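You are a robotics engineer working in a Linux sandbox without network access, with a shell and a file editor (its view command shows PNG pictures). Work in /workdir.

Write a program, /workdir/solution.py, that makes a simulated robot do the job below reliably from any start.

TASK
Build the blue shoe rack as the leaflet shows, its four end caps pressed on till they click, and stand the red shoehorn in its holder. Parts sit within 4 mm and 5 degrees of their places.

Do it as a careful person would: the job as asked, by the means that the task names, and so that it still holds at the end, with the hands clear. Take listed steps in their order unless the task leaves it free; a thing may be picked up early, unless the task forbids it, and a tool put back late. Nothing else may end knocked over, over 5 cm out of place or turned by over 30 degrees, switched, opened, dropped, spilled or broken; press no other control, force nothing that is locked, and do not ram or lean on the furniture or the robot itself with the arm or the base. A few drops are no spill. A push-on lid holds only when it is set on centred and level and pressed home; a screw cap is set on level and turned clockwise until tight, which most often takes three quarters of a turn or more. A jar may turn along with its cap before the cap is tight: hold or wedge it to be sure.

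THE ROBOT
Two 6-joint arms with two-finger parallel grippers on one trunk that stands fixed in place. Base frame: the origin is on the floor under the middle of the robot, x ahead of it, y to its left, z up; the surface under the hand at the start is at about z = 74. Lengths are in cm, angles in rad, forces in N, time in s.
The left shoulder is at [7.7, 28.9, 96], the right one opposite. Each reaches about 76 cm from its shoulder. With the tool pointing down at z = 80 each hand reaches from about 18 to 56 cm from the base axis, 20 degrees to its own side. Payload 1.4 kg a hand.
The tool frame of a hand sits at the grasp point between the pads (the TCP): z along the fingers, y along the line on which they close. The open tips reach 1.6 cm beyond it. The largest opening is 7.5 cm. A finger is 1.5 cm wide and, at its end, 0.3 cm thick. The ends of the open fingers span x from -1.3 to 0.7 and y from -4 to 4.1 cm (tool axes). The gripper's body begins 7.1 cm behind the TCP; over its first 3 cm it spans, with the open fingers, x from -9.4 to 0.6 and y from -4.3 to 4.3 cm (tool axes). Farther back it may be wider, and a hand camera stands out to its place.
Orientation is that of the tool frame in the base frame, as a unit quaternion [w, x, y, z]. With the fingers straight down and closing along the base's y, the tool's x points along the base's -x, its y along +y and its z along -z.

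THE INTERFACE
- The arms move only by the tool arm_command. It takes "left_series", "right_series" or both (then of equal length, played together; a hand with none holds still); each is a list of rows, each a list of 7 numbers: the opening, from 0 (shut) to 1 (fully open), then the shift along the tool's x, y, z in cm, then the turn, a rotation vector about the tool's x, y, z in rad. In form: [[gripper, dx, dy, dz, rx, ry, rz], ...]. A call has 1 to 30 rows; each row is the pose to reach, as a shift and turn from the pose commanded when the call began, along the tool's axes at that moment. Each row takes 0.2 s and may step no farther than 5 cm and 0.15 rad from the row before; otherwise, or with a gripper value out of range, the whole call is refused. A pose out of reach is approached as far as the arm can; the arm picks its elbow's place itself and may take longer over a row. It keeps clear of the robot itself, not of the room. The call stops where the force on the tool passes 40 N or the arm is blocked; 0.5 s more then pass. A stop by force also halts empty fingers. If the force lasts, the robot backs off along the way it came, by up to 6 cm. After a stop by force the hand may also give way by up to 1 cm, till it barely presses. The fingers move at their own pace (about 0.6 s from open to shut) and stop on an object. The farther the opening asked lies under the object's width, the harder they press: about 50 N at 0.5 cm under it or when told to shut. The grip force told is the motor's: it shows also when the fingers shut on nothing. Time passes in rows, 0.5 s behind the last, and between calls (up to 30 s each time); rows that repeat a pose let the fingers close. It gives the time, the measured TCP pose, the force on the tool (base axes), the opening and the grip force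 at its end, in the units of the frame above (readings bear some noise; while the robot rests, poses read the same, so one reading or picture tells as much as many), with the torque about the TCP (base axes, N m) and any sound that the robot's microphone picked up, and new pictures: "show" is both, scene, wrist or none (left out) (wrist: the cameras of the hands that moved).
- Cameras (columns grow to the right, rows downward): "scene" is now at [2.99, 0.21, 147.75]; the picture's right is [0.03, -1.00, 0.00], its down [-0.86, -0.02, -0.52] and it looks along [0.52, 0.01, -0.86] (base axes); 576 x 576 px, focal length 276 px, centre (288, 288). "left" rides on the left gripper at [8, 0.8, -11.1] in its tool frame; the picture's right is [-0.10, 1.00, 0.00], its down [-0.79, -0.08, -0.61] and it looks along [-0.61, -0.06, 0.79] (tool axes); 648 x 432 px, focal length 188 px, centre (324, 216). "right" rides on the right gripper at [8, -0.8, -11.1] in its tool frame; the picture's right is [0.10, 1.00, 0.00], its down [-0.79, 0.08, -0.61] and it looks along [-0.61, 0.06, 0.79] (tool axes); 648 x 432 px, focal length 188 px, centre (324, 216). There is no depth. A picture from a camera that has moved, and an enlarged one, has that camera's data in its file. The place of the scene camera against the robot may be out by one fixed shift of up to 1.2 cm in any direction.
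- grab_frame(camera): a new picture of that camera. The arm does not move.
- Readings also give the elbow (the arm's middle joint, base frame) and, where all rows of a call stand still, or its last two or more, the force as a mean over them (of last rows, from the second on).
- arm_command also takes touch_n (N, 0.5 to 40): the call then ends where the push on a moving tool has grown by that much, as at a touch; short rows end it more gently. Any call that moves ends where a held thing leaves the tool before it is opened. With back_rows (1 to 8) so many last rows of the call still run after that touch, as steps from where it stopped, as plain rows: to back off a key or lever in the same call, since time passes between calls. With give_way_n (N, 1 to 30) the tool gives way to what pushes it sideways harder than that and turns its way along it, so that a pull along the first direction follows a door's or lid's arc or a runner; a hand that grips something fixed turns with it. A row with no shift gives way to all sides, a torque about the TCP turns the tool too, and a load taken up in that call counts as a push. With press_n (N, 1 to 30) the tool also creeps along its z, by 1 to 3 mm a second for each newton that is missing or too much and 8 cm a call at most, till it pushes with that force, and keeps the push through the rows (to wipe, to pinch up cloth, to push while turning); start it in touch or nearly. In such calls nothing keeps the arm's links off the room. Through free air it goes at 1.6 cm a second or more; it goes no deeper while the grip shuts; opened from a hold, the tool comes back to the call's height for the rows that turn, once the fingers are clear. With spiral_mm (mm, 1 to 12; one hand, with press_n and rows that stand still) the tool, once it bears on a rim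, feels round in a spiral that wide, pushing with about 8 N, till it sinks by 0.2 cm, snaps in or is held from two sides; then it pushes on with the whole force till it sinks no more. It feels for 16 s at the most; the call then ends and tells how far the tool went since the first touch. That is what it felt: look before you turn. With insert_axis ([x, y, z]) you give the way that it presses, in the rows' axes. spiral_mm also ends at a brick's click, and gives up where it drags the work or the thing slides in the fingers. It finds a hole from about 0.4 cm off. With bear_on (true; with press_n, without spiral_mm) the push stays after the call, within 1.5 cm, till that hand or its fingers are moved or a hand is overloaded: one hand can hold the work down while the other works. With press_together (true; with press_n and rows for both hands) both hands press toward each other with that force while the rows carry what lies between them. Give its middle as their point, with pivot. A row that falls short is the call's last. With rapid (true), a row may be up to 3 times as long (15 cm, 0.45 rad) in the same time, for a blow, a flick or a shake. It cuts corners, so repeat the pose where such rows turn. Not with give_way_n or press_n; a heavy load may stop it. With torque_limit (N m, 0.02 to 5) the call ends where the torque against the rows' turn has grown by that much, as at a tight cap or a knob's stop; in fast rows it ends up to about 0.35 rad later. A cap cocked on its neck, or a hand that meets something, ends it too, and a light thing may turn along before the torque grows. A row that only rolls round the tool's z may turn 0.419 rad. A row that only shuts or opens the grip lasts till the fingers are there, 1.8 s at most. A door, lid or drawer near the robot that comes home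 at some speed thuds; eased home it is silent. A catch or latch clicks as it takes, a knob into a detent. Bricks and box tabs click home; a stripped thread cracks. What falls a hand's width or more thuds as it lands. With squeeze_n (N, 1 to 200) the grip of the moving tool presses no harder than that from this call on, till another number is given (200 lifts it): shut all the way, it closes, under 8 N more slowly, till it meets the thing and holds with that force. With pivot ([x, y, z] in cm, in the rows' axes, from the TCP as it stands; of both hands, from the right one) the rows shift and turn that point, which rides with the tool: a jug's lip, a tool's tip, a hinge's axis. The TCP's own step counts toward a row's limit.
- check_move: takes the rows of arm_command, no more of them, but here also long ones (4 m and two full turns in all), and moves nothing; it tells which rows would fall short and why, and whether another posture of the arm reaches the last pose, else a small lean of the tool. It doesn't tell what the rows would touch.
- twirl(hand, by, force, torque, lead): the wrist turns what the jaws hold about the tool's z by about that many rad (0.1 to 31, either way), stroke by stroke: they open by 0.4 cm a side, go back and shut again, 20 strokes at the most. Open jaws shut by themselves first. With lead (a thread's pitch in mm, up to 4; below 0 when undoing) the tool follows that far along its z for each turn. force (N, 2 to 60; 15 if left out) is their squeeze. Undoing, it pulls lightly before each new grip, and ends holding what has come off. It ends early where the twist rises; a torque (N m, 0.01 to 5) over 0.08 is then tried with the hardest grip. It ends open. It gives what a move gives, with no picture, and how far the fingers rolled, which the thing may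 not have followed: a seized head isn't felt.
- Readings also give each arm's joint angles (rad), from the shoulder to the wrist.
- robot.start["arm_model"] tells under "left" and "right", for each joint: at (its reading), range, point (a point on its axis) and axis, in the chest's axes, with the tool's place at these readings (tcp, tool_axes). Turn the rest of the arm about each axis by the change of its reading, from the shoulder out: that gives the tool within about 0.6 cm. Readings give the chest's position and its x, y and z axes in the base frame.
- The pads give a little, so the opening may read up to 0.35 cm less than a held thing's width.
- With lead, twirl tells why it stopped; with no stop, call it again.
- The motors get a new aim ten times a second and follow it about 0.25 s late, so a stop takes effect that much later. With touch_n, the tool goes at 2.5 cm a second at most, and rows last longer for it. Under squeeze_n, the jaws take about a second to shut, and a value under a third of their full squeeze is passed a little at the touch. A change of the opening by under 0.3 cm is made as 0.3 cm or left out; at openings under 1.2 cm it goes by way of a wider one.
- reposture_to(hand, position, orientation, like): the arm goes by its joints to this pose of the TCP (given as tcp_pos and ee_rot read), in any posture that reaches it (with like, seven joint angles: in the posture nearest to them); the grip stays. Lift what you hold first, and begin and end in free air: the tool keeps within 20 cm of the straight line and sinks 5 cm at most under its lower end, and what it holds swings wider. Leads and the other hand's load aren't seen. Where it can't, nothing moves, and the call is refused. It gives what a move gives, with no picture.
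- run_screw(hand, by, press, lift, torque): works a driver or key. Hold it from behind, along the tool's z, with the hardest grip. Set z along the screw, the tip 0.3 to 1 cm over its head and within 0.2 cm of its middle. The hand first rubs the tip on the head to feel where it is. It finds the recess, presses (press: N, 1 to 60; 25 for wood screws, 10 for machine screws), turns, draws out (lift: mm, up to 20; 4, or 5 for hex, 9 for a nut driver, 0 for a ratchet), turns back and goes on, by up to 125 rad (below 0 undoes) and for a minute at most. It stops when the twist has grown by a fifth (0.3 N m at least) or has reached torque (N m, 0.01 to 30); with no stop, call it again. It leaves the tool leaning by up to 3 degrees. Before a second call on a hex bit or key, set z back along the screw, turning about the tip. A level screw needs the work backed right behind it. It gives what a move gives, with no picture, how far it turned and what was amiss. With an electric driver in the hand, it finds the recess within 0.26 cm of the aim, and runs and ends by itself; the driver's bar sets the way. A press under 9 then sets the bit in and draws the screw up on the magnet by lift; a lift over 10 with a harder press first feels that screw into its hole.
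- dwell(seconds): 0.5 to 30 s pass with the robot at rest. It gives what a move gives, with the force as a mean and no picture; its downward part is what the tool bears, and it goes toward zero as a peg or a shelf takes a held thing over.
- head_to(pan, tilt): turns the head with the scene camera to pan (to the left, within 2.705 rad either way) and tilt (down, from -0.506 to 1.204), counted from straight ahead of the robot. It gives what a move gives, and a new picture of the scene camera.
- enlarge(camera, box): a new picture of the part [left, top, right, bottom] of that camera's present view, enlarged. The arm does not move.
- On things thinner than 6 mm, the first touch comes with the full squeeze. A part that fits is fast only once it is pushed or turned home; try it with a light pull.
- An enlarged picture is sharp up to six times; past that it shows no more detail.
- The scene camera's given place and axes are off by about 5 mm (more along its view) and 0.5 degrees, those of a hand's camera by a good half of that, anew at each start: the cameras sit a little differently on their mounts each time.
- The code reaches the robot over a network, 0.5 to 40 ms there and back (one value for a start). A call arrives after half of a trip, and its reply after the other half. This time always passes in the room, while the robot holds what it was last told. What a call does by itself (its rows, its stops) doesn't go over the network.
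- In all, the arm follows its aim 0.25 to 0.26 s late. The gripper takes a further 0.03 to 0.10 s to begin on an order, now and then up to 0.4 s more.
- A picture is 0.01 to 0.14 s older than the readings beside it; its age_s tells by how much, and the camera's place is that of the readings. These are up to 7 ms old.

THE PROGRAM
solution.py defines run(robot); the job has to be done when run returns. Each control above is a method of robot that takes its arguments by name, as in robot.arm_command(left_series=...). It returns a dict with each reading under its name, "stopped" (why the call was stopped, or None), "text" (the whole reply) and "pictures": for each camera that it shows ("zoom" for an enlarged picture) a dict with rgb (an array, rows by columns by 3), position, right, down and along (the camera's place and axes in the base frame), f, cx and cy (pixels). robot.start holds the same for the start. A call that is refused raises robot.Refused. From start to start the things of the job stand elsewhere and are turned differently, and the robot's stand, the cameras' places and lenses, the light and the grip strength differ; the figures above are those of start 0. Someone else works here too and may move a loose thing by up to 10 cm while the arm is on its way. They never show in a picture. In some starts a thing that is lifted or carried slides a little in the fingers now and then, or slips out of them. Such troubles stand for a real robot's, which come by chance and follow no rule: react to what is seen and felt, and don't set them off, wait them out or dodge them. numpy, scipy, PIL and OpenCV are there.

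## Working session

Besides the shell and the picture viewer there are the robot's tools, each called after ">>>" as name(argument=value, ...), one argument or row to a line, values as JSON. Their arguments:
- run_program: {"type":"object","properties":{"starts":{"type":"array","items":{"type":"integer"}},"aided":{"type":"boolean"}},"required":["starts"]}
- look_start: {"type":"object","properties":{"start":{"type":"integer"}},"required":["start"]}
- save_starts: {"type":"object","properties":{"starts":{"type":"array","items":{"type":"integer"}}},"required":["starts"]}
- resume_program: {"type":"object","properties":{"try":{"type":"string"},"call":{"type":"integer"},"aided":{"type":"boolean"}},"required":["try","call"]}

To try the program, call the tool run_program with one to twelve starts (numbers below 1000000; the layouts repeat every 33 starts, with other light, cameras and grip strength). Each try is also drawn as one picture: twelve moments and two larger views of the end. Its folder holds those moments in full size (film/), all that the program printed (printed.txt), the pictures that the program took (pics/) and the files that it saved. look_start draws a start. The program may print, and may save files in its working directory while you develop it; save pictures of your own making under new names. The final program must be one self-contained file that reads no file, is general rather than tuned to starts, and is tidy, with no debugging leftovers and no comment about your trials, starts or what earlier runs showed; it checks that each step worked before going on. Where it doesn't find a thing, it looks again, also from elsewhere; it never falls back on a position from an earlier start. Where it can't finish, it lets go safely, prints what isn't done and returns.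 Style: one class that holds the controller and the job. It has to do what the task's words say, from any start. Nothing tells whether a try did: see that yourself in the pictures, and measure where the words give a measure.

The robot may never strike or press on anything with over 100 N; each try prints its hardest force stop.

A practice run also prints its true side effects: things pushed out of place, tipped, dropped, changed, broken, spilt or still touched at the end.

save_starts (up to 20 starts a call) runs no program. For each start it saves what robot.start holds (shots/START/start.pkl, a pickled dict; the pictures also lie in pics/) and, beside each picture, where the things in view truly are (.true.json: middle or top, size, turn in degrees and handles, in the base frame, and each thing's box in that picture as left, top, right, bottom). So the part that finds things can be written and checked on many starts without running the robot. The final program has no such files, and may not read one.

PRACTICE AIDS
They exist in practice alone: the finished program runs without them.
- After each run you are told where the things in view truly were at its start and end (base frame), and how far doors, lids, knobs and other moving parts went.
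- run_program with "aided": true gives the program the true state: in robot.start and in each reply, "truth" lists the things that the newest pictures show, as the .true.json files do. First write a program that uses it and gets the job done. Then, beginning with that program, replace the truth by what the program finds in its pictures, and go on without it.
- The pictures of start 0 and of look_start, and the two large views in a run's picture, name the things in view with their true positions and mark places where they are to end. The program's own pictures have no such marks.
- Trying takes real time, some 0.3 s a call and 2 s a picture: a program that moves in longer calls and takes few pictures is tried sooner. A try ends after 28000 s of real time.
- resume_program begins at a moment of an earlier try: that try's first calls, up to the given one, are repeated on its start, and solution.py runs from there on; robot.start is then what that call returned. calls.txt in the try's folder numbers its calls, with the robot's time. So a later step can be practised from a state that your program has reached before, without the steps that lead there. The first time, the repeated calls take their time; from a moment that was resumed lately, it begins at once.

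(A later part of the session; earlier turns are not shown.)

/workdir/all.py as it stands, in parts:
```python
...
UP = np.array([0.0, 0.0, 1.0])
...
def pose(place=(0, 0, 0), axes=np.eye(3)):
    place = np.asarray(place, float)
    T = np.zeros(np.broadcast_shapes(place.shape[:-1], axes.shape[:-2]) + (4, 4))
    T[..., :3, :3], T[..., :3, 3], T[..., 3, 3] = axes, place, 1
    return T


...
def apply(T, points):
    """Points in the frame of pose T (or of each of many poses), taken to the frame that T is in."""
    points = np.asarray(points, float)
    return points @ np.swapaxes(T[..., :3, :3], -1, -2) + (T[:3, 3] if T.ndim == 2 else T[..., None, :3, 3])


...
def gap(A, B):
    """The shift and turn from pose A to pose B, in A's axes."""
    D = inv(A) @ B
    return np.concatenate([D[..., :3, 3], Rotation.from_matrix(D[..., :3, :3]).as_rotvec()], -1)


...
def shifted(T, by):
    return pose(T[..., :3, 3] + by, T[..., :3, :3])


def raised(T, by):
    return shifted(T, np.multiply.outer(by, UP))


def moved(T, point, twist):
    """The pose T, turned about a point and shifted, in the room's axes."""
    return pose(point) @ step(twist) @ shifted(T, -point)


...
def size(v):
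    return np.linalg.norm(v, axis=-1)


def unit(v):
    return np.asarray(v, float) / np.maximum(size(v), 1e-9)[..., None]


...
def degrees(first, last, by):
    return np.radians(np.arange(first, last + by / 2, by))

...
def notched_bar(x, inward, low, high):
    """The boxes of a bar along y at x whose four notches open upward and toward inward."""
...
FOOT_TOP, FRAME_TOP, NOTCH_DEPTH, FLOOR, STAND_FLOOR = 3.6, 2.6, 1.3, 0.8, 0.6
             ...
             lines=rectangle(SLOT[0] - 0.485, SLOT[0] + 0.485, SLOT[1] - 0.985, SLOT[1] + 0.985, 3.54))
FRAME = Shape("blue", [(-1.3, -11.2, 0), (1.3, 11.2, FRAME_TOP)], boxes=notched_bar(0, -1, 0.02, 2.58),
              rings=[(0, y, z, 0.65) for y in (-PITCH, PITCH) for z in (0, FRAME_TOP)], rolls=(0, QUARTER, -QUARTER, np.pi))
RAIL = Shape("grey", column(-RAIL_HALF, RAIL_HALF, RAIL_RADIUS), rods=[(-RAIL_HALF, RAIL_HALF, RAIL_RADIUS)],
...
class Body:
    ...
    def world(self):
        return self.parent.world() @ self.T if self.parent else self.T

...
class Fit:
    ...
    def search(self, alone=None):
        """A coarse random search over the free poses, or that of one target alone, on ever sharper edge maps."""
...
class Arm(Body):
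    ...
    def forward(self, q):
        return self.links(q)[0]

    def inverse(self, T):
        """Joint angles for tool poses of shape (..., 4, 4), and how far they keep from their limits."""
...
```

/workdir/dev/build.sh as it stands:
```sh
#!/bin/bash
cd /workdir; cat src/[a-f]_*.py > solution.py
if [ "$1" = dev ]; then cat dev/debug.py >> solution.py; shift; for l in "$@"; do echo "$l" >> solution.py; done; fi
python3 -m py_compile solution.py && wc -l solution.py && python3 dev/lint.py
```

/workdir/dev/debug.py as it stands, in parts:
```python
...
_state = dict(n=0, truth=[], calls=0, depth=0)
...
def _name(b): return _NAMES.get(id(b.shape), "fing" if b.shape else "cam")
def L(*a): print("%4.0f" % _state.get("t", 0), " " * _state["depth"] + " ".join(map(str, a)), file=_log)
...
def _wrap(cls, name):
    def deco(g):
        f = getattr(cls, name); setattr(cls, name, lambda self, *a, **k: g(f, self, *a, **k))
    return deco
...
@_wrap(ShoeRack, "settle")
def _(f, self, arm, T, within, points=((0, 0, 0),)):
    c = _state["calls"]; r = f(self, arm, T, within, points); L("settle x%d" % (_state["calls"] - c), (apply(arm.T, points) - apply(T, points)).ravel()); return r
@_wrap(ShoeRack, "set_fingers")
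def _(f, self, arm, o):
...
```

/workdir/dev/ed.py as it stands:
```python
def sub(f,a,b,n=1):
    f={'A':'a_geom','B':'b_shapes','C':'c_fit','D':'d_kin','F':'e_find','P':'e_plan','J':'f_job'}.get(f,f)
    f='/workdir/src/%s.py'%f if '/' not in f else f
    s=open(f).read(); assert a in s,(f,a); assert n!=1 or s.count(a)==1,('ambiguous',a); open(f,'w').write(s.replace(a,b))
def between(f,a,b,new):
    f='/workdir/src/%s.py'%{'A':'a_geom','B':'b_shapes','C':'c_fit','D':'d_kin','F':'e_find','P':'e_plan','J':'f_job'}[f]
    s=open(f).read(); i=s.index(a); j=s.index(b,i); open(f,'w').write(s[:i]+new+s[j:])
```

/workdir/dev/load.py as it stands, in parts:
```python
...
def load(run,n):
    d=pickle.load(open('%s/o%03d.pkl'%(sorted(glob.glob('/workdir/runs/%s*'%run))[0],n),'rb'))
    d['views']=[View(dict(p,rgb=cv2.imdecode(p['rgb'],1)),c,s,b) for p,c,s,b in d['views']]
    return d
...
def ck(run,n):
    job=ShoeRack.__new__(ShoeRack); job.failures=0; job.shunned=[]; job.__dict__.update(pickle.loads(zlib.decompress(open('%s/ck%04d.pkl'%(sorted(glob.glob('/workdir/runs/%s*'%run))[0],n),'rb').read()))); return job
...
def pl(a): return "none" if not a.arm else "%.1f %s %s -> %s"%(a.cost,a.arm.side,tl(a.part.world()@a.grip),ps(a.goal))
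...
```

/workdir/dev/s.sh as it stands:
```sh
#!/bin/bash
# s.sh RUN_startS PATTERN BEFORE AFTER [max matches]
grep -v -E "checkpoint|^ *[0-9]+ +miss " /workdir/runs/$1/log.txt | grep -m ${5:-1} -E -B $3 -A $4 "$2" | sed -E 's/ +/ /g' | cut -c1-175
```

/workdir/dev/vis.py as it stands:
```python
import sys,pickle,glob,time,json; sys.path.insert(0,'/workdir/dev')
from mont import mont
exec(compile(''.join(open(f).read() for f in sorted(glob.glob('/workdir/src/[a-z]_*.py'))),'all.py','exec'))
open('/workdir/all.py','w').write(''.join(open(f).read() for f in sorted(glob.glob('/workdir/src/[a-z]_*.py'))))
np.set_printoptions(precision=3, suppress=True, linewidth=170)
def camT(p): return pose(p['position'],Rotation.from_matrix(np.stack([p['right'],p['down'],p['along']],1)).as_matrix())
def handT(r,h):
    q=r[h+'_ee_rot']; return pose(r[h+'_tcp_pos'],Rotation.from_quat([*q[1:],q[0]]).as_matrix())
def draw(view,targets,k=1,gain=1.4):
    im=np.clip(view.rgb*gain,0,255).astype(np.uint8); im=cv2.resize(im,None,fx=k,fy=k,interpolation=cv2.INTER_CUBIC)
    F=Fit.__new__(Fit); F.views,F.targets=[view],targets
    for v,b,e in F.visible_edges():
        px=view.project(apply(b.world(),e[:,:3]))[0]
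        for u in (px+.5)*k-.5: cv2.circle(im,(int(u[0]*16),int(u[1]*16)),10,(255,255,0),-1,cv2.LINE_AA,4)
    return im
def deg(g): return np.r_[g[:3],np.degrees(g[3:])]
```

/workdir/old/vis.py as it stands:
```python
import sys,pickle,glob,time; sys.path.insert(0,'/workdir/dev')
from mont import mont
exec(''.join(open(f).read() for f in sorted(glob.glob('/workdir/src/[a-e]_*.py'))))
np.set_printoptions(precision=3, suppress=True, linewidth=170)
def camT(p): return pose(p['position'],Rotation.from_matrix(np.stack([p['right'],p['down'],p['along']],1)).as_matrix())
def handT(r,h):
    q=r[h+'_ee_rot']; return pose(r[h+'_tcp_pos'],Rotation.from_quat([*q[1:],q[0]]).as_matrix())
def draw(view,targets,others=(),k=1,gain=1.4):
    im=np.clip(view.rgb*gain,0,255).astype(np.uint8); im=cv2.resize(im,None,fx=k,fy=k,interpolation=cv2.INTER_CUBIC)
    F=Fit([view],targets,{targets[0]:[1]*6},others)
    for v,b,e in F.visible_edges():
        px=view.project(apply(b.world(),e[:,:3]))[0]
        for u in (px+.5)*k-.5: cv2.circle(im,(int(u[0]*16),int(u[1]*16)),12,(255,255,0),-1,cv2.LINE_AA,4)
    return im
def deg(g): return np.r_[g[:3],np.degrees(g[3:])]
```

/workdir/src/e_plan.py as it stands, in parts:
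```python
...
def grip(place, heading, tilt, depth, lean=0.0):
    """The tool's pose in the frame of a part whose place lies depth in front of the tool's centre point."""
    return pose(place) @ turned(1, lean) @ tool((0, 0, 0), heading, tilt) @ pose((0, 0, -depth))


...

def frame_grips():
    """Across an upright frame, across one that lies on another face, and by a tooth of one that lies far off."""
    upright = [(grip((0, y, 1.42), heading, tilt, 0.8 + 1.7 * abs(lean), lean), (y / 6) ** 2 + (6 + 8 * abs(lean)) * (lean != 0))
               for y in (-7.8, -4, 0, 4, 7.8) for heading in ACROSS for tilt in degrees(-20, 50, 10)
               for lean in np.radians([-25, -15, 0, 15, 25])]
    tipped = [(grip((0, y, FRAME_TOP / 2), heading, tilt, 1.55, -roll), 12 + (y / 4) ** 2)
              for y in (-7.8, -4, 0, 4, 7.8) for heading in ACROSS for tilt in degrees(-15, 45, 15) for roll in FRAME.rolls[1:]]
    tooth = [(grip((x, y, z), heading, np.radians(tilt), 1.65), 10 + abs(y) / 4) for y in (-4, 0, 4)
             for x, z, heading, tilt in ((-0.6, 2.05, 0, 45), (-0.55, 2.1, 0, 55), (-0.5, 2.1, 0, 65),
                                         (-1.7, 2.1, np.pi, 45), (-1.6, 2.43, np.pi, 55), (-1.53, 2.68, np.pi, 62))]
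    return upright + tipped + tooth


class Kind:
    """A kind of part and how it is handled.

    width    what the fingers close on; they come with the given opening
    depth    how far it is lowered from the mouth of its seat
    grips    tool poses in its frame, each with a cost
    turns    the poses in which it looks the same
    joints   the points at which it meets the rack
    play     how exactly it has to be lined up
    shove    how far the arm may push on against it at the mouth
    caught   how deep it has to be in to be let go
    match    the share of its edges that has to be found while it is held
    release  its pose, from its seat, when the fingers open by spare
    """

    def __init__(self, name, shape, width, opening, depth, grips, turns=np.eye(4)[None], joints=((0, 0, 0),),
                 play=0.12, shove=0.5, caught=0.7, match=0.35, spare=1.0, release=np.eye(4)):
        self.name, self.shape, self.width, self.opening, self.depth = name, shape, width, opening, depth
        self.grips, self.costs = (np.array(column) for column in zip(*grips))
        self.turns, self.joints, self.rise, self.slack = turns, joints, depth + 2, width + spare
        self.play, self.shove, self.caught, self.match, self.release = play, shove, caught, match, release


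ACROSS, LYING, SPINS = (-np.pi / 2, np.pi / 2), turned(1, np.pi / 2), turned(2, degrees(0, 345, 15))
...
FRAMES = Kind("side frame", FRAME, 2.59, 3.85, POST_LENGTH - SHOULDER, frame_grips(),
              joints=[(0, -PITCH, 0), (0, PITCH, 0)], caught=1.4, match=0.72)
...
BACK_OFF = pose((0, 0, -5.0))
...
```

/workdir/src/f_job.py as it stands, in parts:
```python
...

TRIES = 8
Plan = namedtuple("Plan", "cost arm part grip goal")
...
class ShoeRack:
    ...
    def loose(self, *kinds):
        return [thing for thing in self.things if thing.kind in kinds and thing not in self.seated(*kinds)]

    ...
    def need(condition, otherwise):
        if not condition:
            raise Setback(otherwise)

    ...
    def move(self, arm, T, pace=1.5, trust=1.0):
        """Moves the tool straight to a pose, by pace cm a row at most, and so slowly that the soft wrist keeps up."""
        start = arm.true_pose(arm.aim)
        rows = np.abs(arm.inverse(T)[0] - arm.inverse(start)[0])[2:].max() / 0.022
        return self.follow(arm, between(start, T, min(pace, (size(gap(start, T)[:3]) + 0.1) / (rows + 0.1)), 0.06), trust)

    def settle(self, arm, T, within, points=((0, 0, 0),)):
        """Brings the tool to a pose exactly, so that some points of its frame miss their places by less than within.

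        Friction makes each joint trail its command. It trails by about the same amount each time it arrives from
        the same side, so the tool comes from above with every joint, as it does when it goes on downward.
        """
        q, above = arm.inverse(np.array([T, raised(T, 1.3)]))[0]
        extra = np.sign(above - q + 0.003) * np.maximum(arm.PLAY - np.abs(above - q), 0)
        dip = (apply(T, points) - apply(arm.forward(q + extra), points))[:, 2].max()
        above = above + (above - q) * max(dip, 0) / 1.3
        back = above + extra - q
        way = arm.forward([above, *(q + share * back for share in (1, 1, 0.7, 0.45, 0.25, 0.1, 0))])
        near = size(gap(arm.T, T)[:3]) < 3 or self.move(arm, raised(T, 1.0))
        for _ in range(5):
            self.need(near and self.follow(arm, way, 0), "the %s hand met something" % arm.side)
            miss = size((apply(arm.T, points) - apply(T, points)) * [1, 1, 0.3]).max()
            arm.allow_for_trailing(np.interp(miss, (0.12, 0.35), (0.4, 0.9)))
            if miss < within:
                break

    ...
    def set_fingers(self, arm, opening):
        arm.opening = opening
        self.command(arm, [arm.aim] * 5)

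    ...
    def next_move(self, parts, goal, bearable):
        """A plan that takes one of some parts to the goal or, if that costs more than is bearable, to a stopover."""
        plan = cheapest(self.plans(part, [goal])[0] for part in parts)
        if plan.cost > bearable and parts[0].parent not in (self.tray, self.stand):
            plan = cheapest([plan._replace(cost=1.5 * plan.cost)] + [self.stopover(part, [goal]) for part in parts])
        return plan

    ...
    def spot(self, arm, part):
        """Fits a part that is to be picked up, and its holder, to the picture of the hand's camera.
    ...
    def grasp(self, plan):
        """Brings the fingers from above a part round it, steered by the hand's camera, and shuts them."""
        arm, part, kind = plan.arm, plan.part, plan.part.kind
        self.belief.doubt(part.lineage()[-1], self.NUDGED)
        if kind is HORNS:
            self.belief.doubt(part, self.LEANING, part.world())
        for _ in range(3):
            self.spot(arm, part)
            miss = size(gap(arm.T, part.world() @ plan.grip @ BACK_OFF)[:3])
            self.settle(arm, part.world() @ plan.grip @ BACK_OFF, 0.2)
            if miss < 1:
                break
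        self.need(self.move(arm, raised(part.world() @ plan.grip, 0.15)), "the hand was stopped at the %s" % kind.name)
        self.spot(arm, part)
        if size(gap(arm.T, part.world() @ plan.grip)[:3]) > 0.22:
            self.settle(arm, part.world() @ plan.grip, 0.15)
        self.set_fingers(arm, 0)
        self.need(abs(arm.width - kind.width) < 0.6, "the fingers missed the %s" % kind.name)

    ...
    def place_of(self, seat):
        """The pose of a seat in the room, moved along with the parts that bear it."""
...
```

View /workdir/pics/t.png

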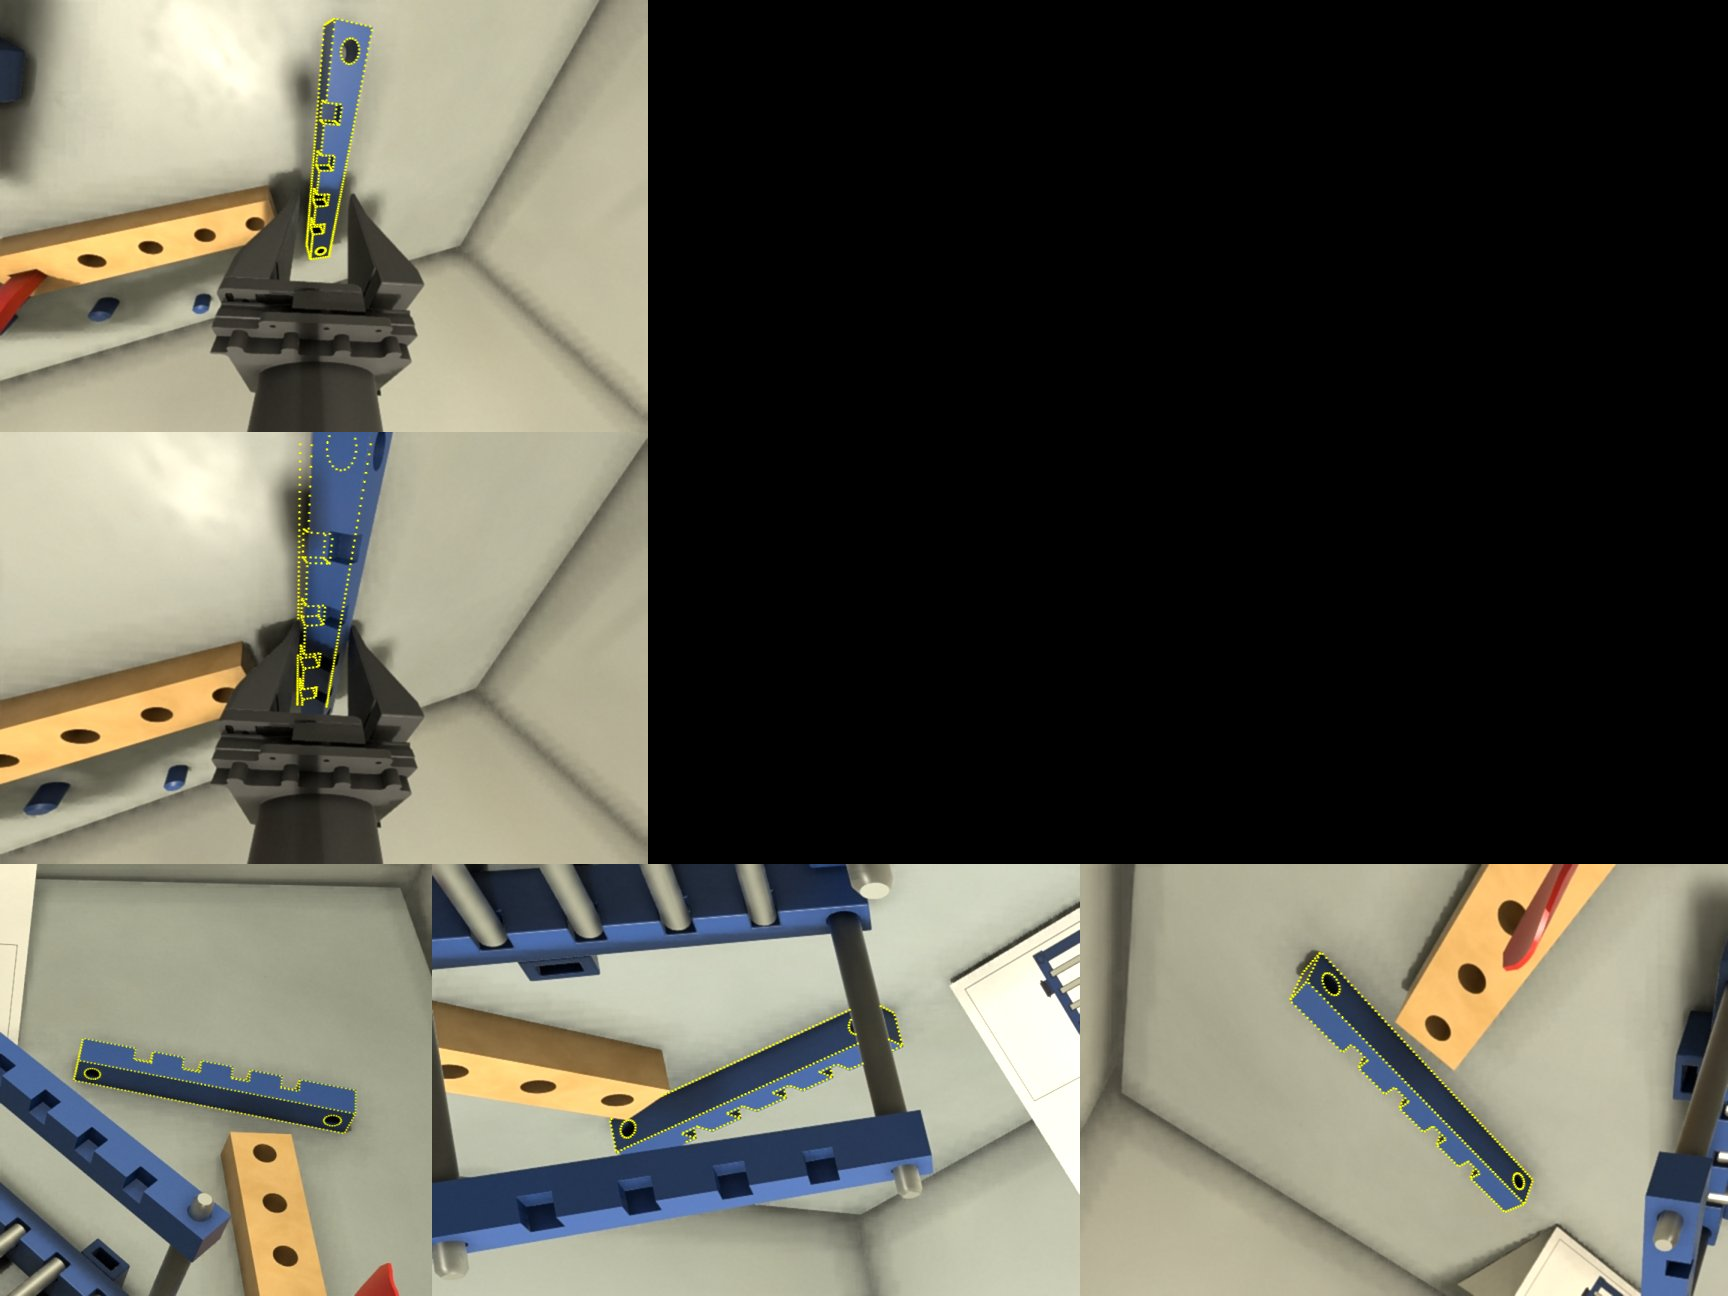

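```bash
cd /workdir && ls runs/028_start106 | grep -v -E "^(o|ck|g)[0-9]"; sed -n 474,484p runs/028_start106/calls.txt | cut -c1-300; ls runs/028_start106/pics | tail -3; cd dev; python3 - <<'E'
from load import *
np.set_printoptions(precision=2,suppress=True)
d=load('028_start106',100)
arm=d['arms'][1]; part=d['targets'][0]
g=FRAMES.grips[np.argmin([size(gap(part.world()@g,arm.T)*[1,1,1,10,10,10]) for g in FRAMES.grips])]
print(gap(part.world()@g,arm.T))
T=part.world()@g@BACK_OFF
q,a,b=arm.inverse(np.array([T,raised(T,1.3),T@pose((0,0,-1.3))]))[0]
print(q,100*(a-q),100*(b-q))
E
```

```text
calls.txt
film
film.png
log.txt
pics
printed.txt
solution.py
474 711.0 s arm_command
475 716.4 s arm_command
476 717.9 s arm_command
477 717.9 s grab_frame
478 720.5 s arm_command
479 722.2 s arm_command
480 722.2 s grab_frame
481 724.3 s arm_command
482 726.2 s arm_command
483 731.6 s arm_command
484 736.9 s arm_command
612_zoom.png
613_zoom.json
613_zoom.png
[ 0.05  0.52 -0.22 -0.02  0.    0.01]
[-0.06  1.07  0.9   0.91  1.62  1.76] [ 0.   -1.14 -3.01  4.15  0.    0.  ] [ 0.13 -3.14  1.    2.15  0.03  0.12]
```

```bash
cd /workdir/dev && cat > e91.py <<'E'
from ed import *
between('J','    def settle(','        back = above + extra - q','''    def settle(self, arm, T, within, points=((0, 0, 0),), side=UP):
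        """Brings the tool to a pose exactly, so that some points of its frame miss their places by less than within.

        Friction makes each joint trail its command, by about the same amount each time it arrives from the same side.
        So the tool comes with every joint from the side away from which it is to go on.
        """
        q, above = arm.inverse(np.array([T, shifted(T, 1.3 * side)]))[0]
        extra = np.sign(above - q + 0.003) * np.maximum(arm.PLAY - np.abs(above - q), 0)
        dip = ((apply(T, points) - apply(arm.forward(q + extra), points)) @ side).max()
        above = above + (above - q) * max(dip, 0) / 1.3
''')
sub('J','self.move(arm, raised(T, 1.0))\n','self.move(arm, shifted(T, side))\n')
sub('J','''            miss = size((apply(arm.T, points) - apply(T, points)) * [1, 1, 0.3]).max()
''','''            miss = size((apply(arm.T, points) - apply(T, points)) @ (np.eye(3) - 0.7 * np.outer(side, side))).max()
''')
between('J','''        for _ in range(3):
            self.spot(arm, part)''','''        self.set_fingers(arm, 0)
        self.need(abs(arm.width''','''        side = -arm.T[:3, 2]
        for _ in range(3):
            self.spot(arm, part)
            miss = size(gap(arm.T, part.world() @ plan.grip @ BACK_OFF)[:3])
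            self.settle(arm, part.world() @ plan.grip @ BACK_OFF, 0.2, side=side)
            if miss < 1:
                break
        for back in (2.3, 0):
            arrived = self.move(arm, shifted(part.world() @ plan.grip, back * side + 0.15 * UP))
            self.need(arrived, "the hand was stopped at the %s" % kind.name)
            self.spot(arm, part)
            T = shifted(part.world() @ plan.grip, back * side)
            if size(gap(arm.T, T)[:3] / (1 + back, 1, 1 + back)) > 0.22:
                self.settle(arm, T, 0.15, side=side if back else UP)
''')
between('P','def frame_grips','class Kind','''def frame_grips():
    """Across an upright frame, across one that lies on another face, and by a tooth of one that lies far off."""
    upright = [(grip((0, y, 1.42), heading, tilt, 0.8 + 1.7 * abs(lean), lean), (y / 6) ** 2 + (6 + 8 * abs(lean)) * (lean != 0))
               for y in (-7.8, -4, 0, 4, 7.8) for heading in ACROSS for tilt in degrees(-20, 50, 10)
               for lean in np.radians([-25, -15, 0, 15, 25])]
    tipped = [(grip((0, y, FRAME_TOP / 2), heading, tilt, 1.55, lean - roll), 12 + (y / 4) ** 2 + 20 * abs(lean))
              for y in (-7.8, -4, 0, 4, 7.8) for heading in ACROSS for tilt in degrees(-15, 45, 15)
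              for roll in FRAME.rolls[1:] for lean in degrees(-20, 20, 20)]
    teeth_swapped = moved(np.eye(4), FRAME.middle, np.r_[0, 0, 0, np.pi * unit((-1, 0, 1))])
    tooth = [(T @ grip((x, y, z), heading, np.radians(tilt), 1.65), cost + abs(y) / 4) for y in (-4, 0, 4)
             for x, z, heading, tilt in ((-0.6, 2.05, 0, 45), (-0.55, 2.1, 0, 55), (-0.5, 2.1, 0, 65),
                                         (-1.7, 2.1, np.pi, 45), (-1.6, 2.43, np.pi, 55), (-1.53, 2.68, np.pi, 62))
             for T, cost in ((np.eye(4), 10), (teeth_swapped, 20))]
    return upright + tipped + tooth


''')
sub('/workdir/dev/debug.py','''def _(f, self, arm, T, within, points=((0, 0, 0),)):
    c = _state["calls"]; r = f(self, arm, T, within, points); L("settle x%d" % (_state["calls"] - c), ''','''def _(f, self, arm, T, within, points=((0, 0, 0),), **k):
    c = _state["calls"]; g = gap(T, arm.T)[:3]; r = f(self, arm, T, within, points, **k); L("settle x%d" % (_state["calls"] - c), "from", g, ''')
sub('/workdir/dev/debug.py','''@_wrap(ShoeRack, "set_fingers")''','''@_wrap(ShoeRack, "grasp")
def _(f, self, plan): _state["plan"] = plan; return f(self, plan)
@_wrap(ShoeRack, "spot")
def _(f, self, arm, part):
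    r = f(self, arm, part); L("SPOT", _name(part), gap(part.world() @ _state["plan"].grip, arm.T)[:3]); return r
@_wrap(ShoeRack, "set_fingers")''')
E
PYTHONPATH=. python3 e91.py && cd .. && dev/build.sh dev && cd dev && python3 - <<'E'
from load import *
import time
job=ck('028_start106',499)
part=job.loose(FRAMES)[0]; seat=[s for s in job.steps['side frames'] if not s.part][0]
t=time.time(); p=job.next_move([part],job.place_of(seat),9); print(pl(p),time.time()-t)
E
```

```text
2204 solution.py
unused: [] long lines: []
39.1 right (64.0 -29.9 76.8|h75 t20 l-20) -> (51.2 -38.7 75.3|-100 up0.00) 4.500066757202148
```

```bash
cd /workdir && dev/s.sh 028_start108 "not to be seen" 12 4; dev/s.sh 028_start109 "needs a new" 22 3;  dev/s.sh 028_start99 "no rail is within" 14 2
```

```text
 770 obs#115 FAIL FRAME 0.47/360 moved 0.00 | FRAME err [-6.29 -0.48 0. ]
 770 obs#116 OK FRAME 0.66/366 moved 2.11 | FRAME err [-5.01 -0.16 0.08]
 776 settle x2 [0.13 0.01 0.15]
 776 obs#117 FAIL FRAME 0.57/254 moved 0.00 | FRAME err [-5.01 -0.16 0.08]
 776 obs#118 OK FRAME 0.60/263 moved 0.34 | FRAME err [-4.83 -0.14 0.01]
 779 settle x1 [-0.03 -0.01 0.05]
 781 obs#119 OK FRAME 0.64/235 moved 0.16 | FRAME err [-4.58 0.06 0.04]
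 783 fingers 0 -> 2.55 F [1.6 1. 4.1]
 785 insert right side frame(13.5 0.0 15.8|0) c512
 785 path right 2.2 3 to (46.0 -15.7 98.1|h36 t20 l-0) gaps [2.5 1.99]
 792 obs#120 FAIL FOOT 0.88/1662 FRAME 0.61/1516 POST 0.93/15 moved 0.00 0.00 | FRAME err [-3.56 -2.37 0.23]
 792 obs#121 FAIL FOOT 0.89/1666 FRAME 0.62/1510 POST 0.93/15 moved 0.00 0.00 | FRAME err [-3.56 -2.37 0.23]
 792 !! Setback the side frame and its seat are not to be seen
 792 !! Setback the side frame and its seat are not to be seen
 792 put_away right c526
 792 set_down right (33.0 -36.0 74.0|-60) c526
 792 path right 2.2 3 to (32.7 -36.2 82.3|h30 t20 l-0) gaps [2.1 2.5]
 141 let_go right None c66
 144 fingers 3.59 -> 3.63 F [ 0.1 -0.1 -0.3]
 148 obs#30 OK FRAME 0.99/257 moved 0.32 | FRAME err [0.05 0.21 0. ]
 148 shift Plan(1.5 left FOOT@(38.7 1.8 76.5|h-86 t20 l-0) ->(38.0 -6.0 74.0|-113)) c69
 148 pick Plan(1.5 left FOOT@(38.7 1.8 76.5|h-86 t20 l-0) ->(38.0 -6.0 74.0|-113)) c69
 148 path right 2.2 2 to (27.2 -30.1 111.9|h26 t43 l-14) gaps [2.5 2.5]
 162 path left 2.2 2 to (38.6 3.5 81.2|h-86 t20 l-0) gaps [2.5 1.97]
 171 obs#31 OK FOOT 0.89/857 moved 0.38 
 176 settle x2 [ 0.02 -0.07 -0.02]
 178 obs#32 OK FOOT 0.93/687 moved 0.14 
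 181 settle x1 [-0.05 -0.09 0.12]
 183 fingers 0 -> 2.58 F [-6.4 4.3 2.1]
 186 obs#33 OK FOOT 0.90/679 moved 0.10 
 186 set_down left (38.0 -6.0 74.0|-113) c83
 186 put_away left c83
 186 set_down left (41.0 -4.0 74.0|-160) c83
 186 path left 2.2 2 to (28.3 -8.7 83.1|h-70 t20 l0) gaps [2.5 2.5]
 191 obs#34 OK FOOT 0.87/679 moved 0.02 
 195 let_go left None c87
 197 fingers 3.59 -> 3.57 F [-3.5 4.6 1.1]
 199 obs#35 OK FOOT 0.91/850 moved 0.34 
 199 lose FOOT(41.2 -3.8 74.0|-160) c90
 199 !! Setback the foot needs a new grip
 199 !! Setback the foot needs a new grip
 199 !! Setback the foot needs a new grip
 199 review c90
1418 settle x4 [-0.09 0.02 -0.02 -0.02 0.08 0.04]
1418 obs#179 OK FOOT 0.87/1615 RAIL 0.91/482 POST 0.00/0 moved 0.22 0.02 | RAIL err [-0.1 0.09 0.05]
1426 settle x2 [ 0.06 -0.07 -0.03 0.06 -0.07 -0.1 ]
1426 obs#180 OK FOOT 0.88/1613 RAIL 0.92/471 POST 0.00/0 moved 0.04 0.01 | RAIL err [-0.17 0.1 0.06]
1433 LOWER rail from [ 0.03 -0.05 0.29 0.05 -0.03 0.25] got 1.32 of 1.3 trail [-0.09 0.07 -0.03] F [ 5.8 -5.1 1.7] -> [-1.1 0.7 -1.7]
1433 obs#181 OK FOOT 0.88/1771 RAIL 0.94/415 POST 0.00/0 moved 0.09 0.06 | RAIL err [-0.17 0.07 0.07]
1433 let_go left FOOT(39.3 -6.7 74.0|-49) c868
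1435 fingers 2.3 -> 2.29 F [-4.5 5.1 -2. ]
1437 obs#182 OK FOOT 0.86/1756 RAIL 0.95/561 POST 0.00/0 moved 0.07 0.19 | RAIL err [-0.14 0.15 0.07]
1437 fit_part rail(0.0 -6.0 17.8|0) c874
1437 handiness RAIL(42.9 27.3 76.9|171) => inf
1437 stopover RAIL(42.9 27.3 76.9|171) => Plan(inf None RAIL@None ->None)
1437 next_move (34.8 -10.6 91.8|-49) => Plan(inf None RAIL@None ->None)
1437 next_move (34.8 -10.6 91.8|-49) => Plan(inf None RAIL@None ->None)
1437 !! Setback no rail is within reach
1437 review c874
1437 path left 2.2 2 to (27.2 30.1 111.9|h-26 t43 l14) gaps [2.5 2.5]
```

```bash
cd /workdir && python3 - <<'E'
import glob,re,numpy as np
rows=[]
for d in sorted(glob.glob('/workdir/runs/02[4-8]_*')):
    for l in open(d+'/log.txt'):
        m=re.search(r'obs#(\d+) OK FRAME ([\d.]+)/(\d+) .*FRAME err \[(.*?)\]',l)
        if m: rows.append((float(m[2]),int(m[3]),np.linalg.norm([float(x) for x in m[4].split()]),d[-12:],m[1]))
print(len(rows))
for r in sorted(rows)[:32]: print("%.2f %d %.2f %s %s"%r)
E
```

```text
1044
0.59 79 0.18 /027_start38 104
0.60 263 4.83 028_start108 118
0.60 346 4.47 /027_start39 29
0.61 262 4.08 028_start108 123
0.62 345 5.95 /025_start39 29
0.63 279 5.62 /025_start39 31
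0.64 235 4.58 028_start108 119
0.64 271 4.49 /027_start39 30
0.66 366 5.01 028_start108 116
0.70 197 5.24 /025_start39 32
0.71 197 4.40 /027_start39 31
0.71 275 0.10 028_start114 119
0.72 156 0.16 s/024_start7 103
0.72 258 0.14 /027_start37 137
0.72 289 0.12 /027_start35 189
0.73 214 0.20 s/024_start7 116
0.73 214 0.23 028_start106 93
0.74 76 0.21 /027_start38 105
0.74 231 0.24 /027_start35 140
0.75 212 0.12 /027_start37 114
0.76 257 0.06 /027_start37 138
0.77 210 0.10 /025_start37 117
0.77 406 0.06 s/024_start7 114
0.78 339 0.40 s/024_start7 111
0.78 382 0.26 /025_start45 137
0.78 382 0.30 /025_start45 60
0.78 436 0.28 028_start113 64
0.78 768 0.07 /027_start44 152
0.79 316 0.22 /025_start37 105
0.79 319 0.21 /027_start37 103
0.79 382 0.04 028_start109 116
0.79 382 0.28 /025_start45 7
```

```bash
cd /workdir/dev && cat > e92.py <<'E'
from ed import *
sub('B','''boxes=notched_bar(0, -1, 0.02, 2.58),
''','''boxes=notched_bar(0, -1, 0.02, 2.58), match=0.68,
''')
sub('J','TRIES = 8','TRIES = 10')
E
PYTHONPATH=. python3 e92.py && cd .. && dev/build.sh dev
```

```text
2204 solution.py
unused: [] long lines: []
```

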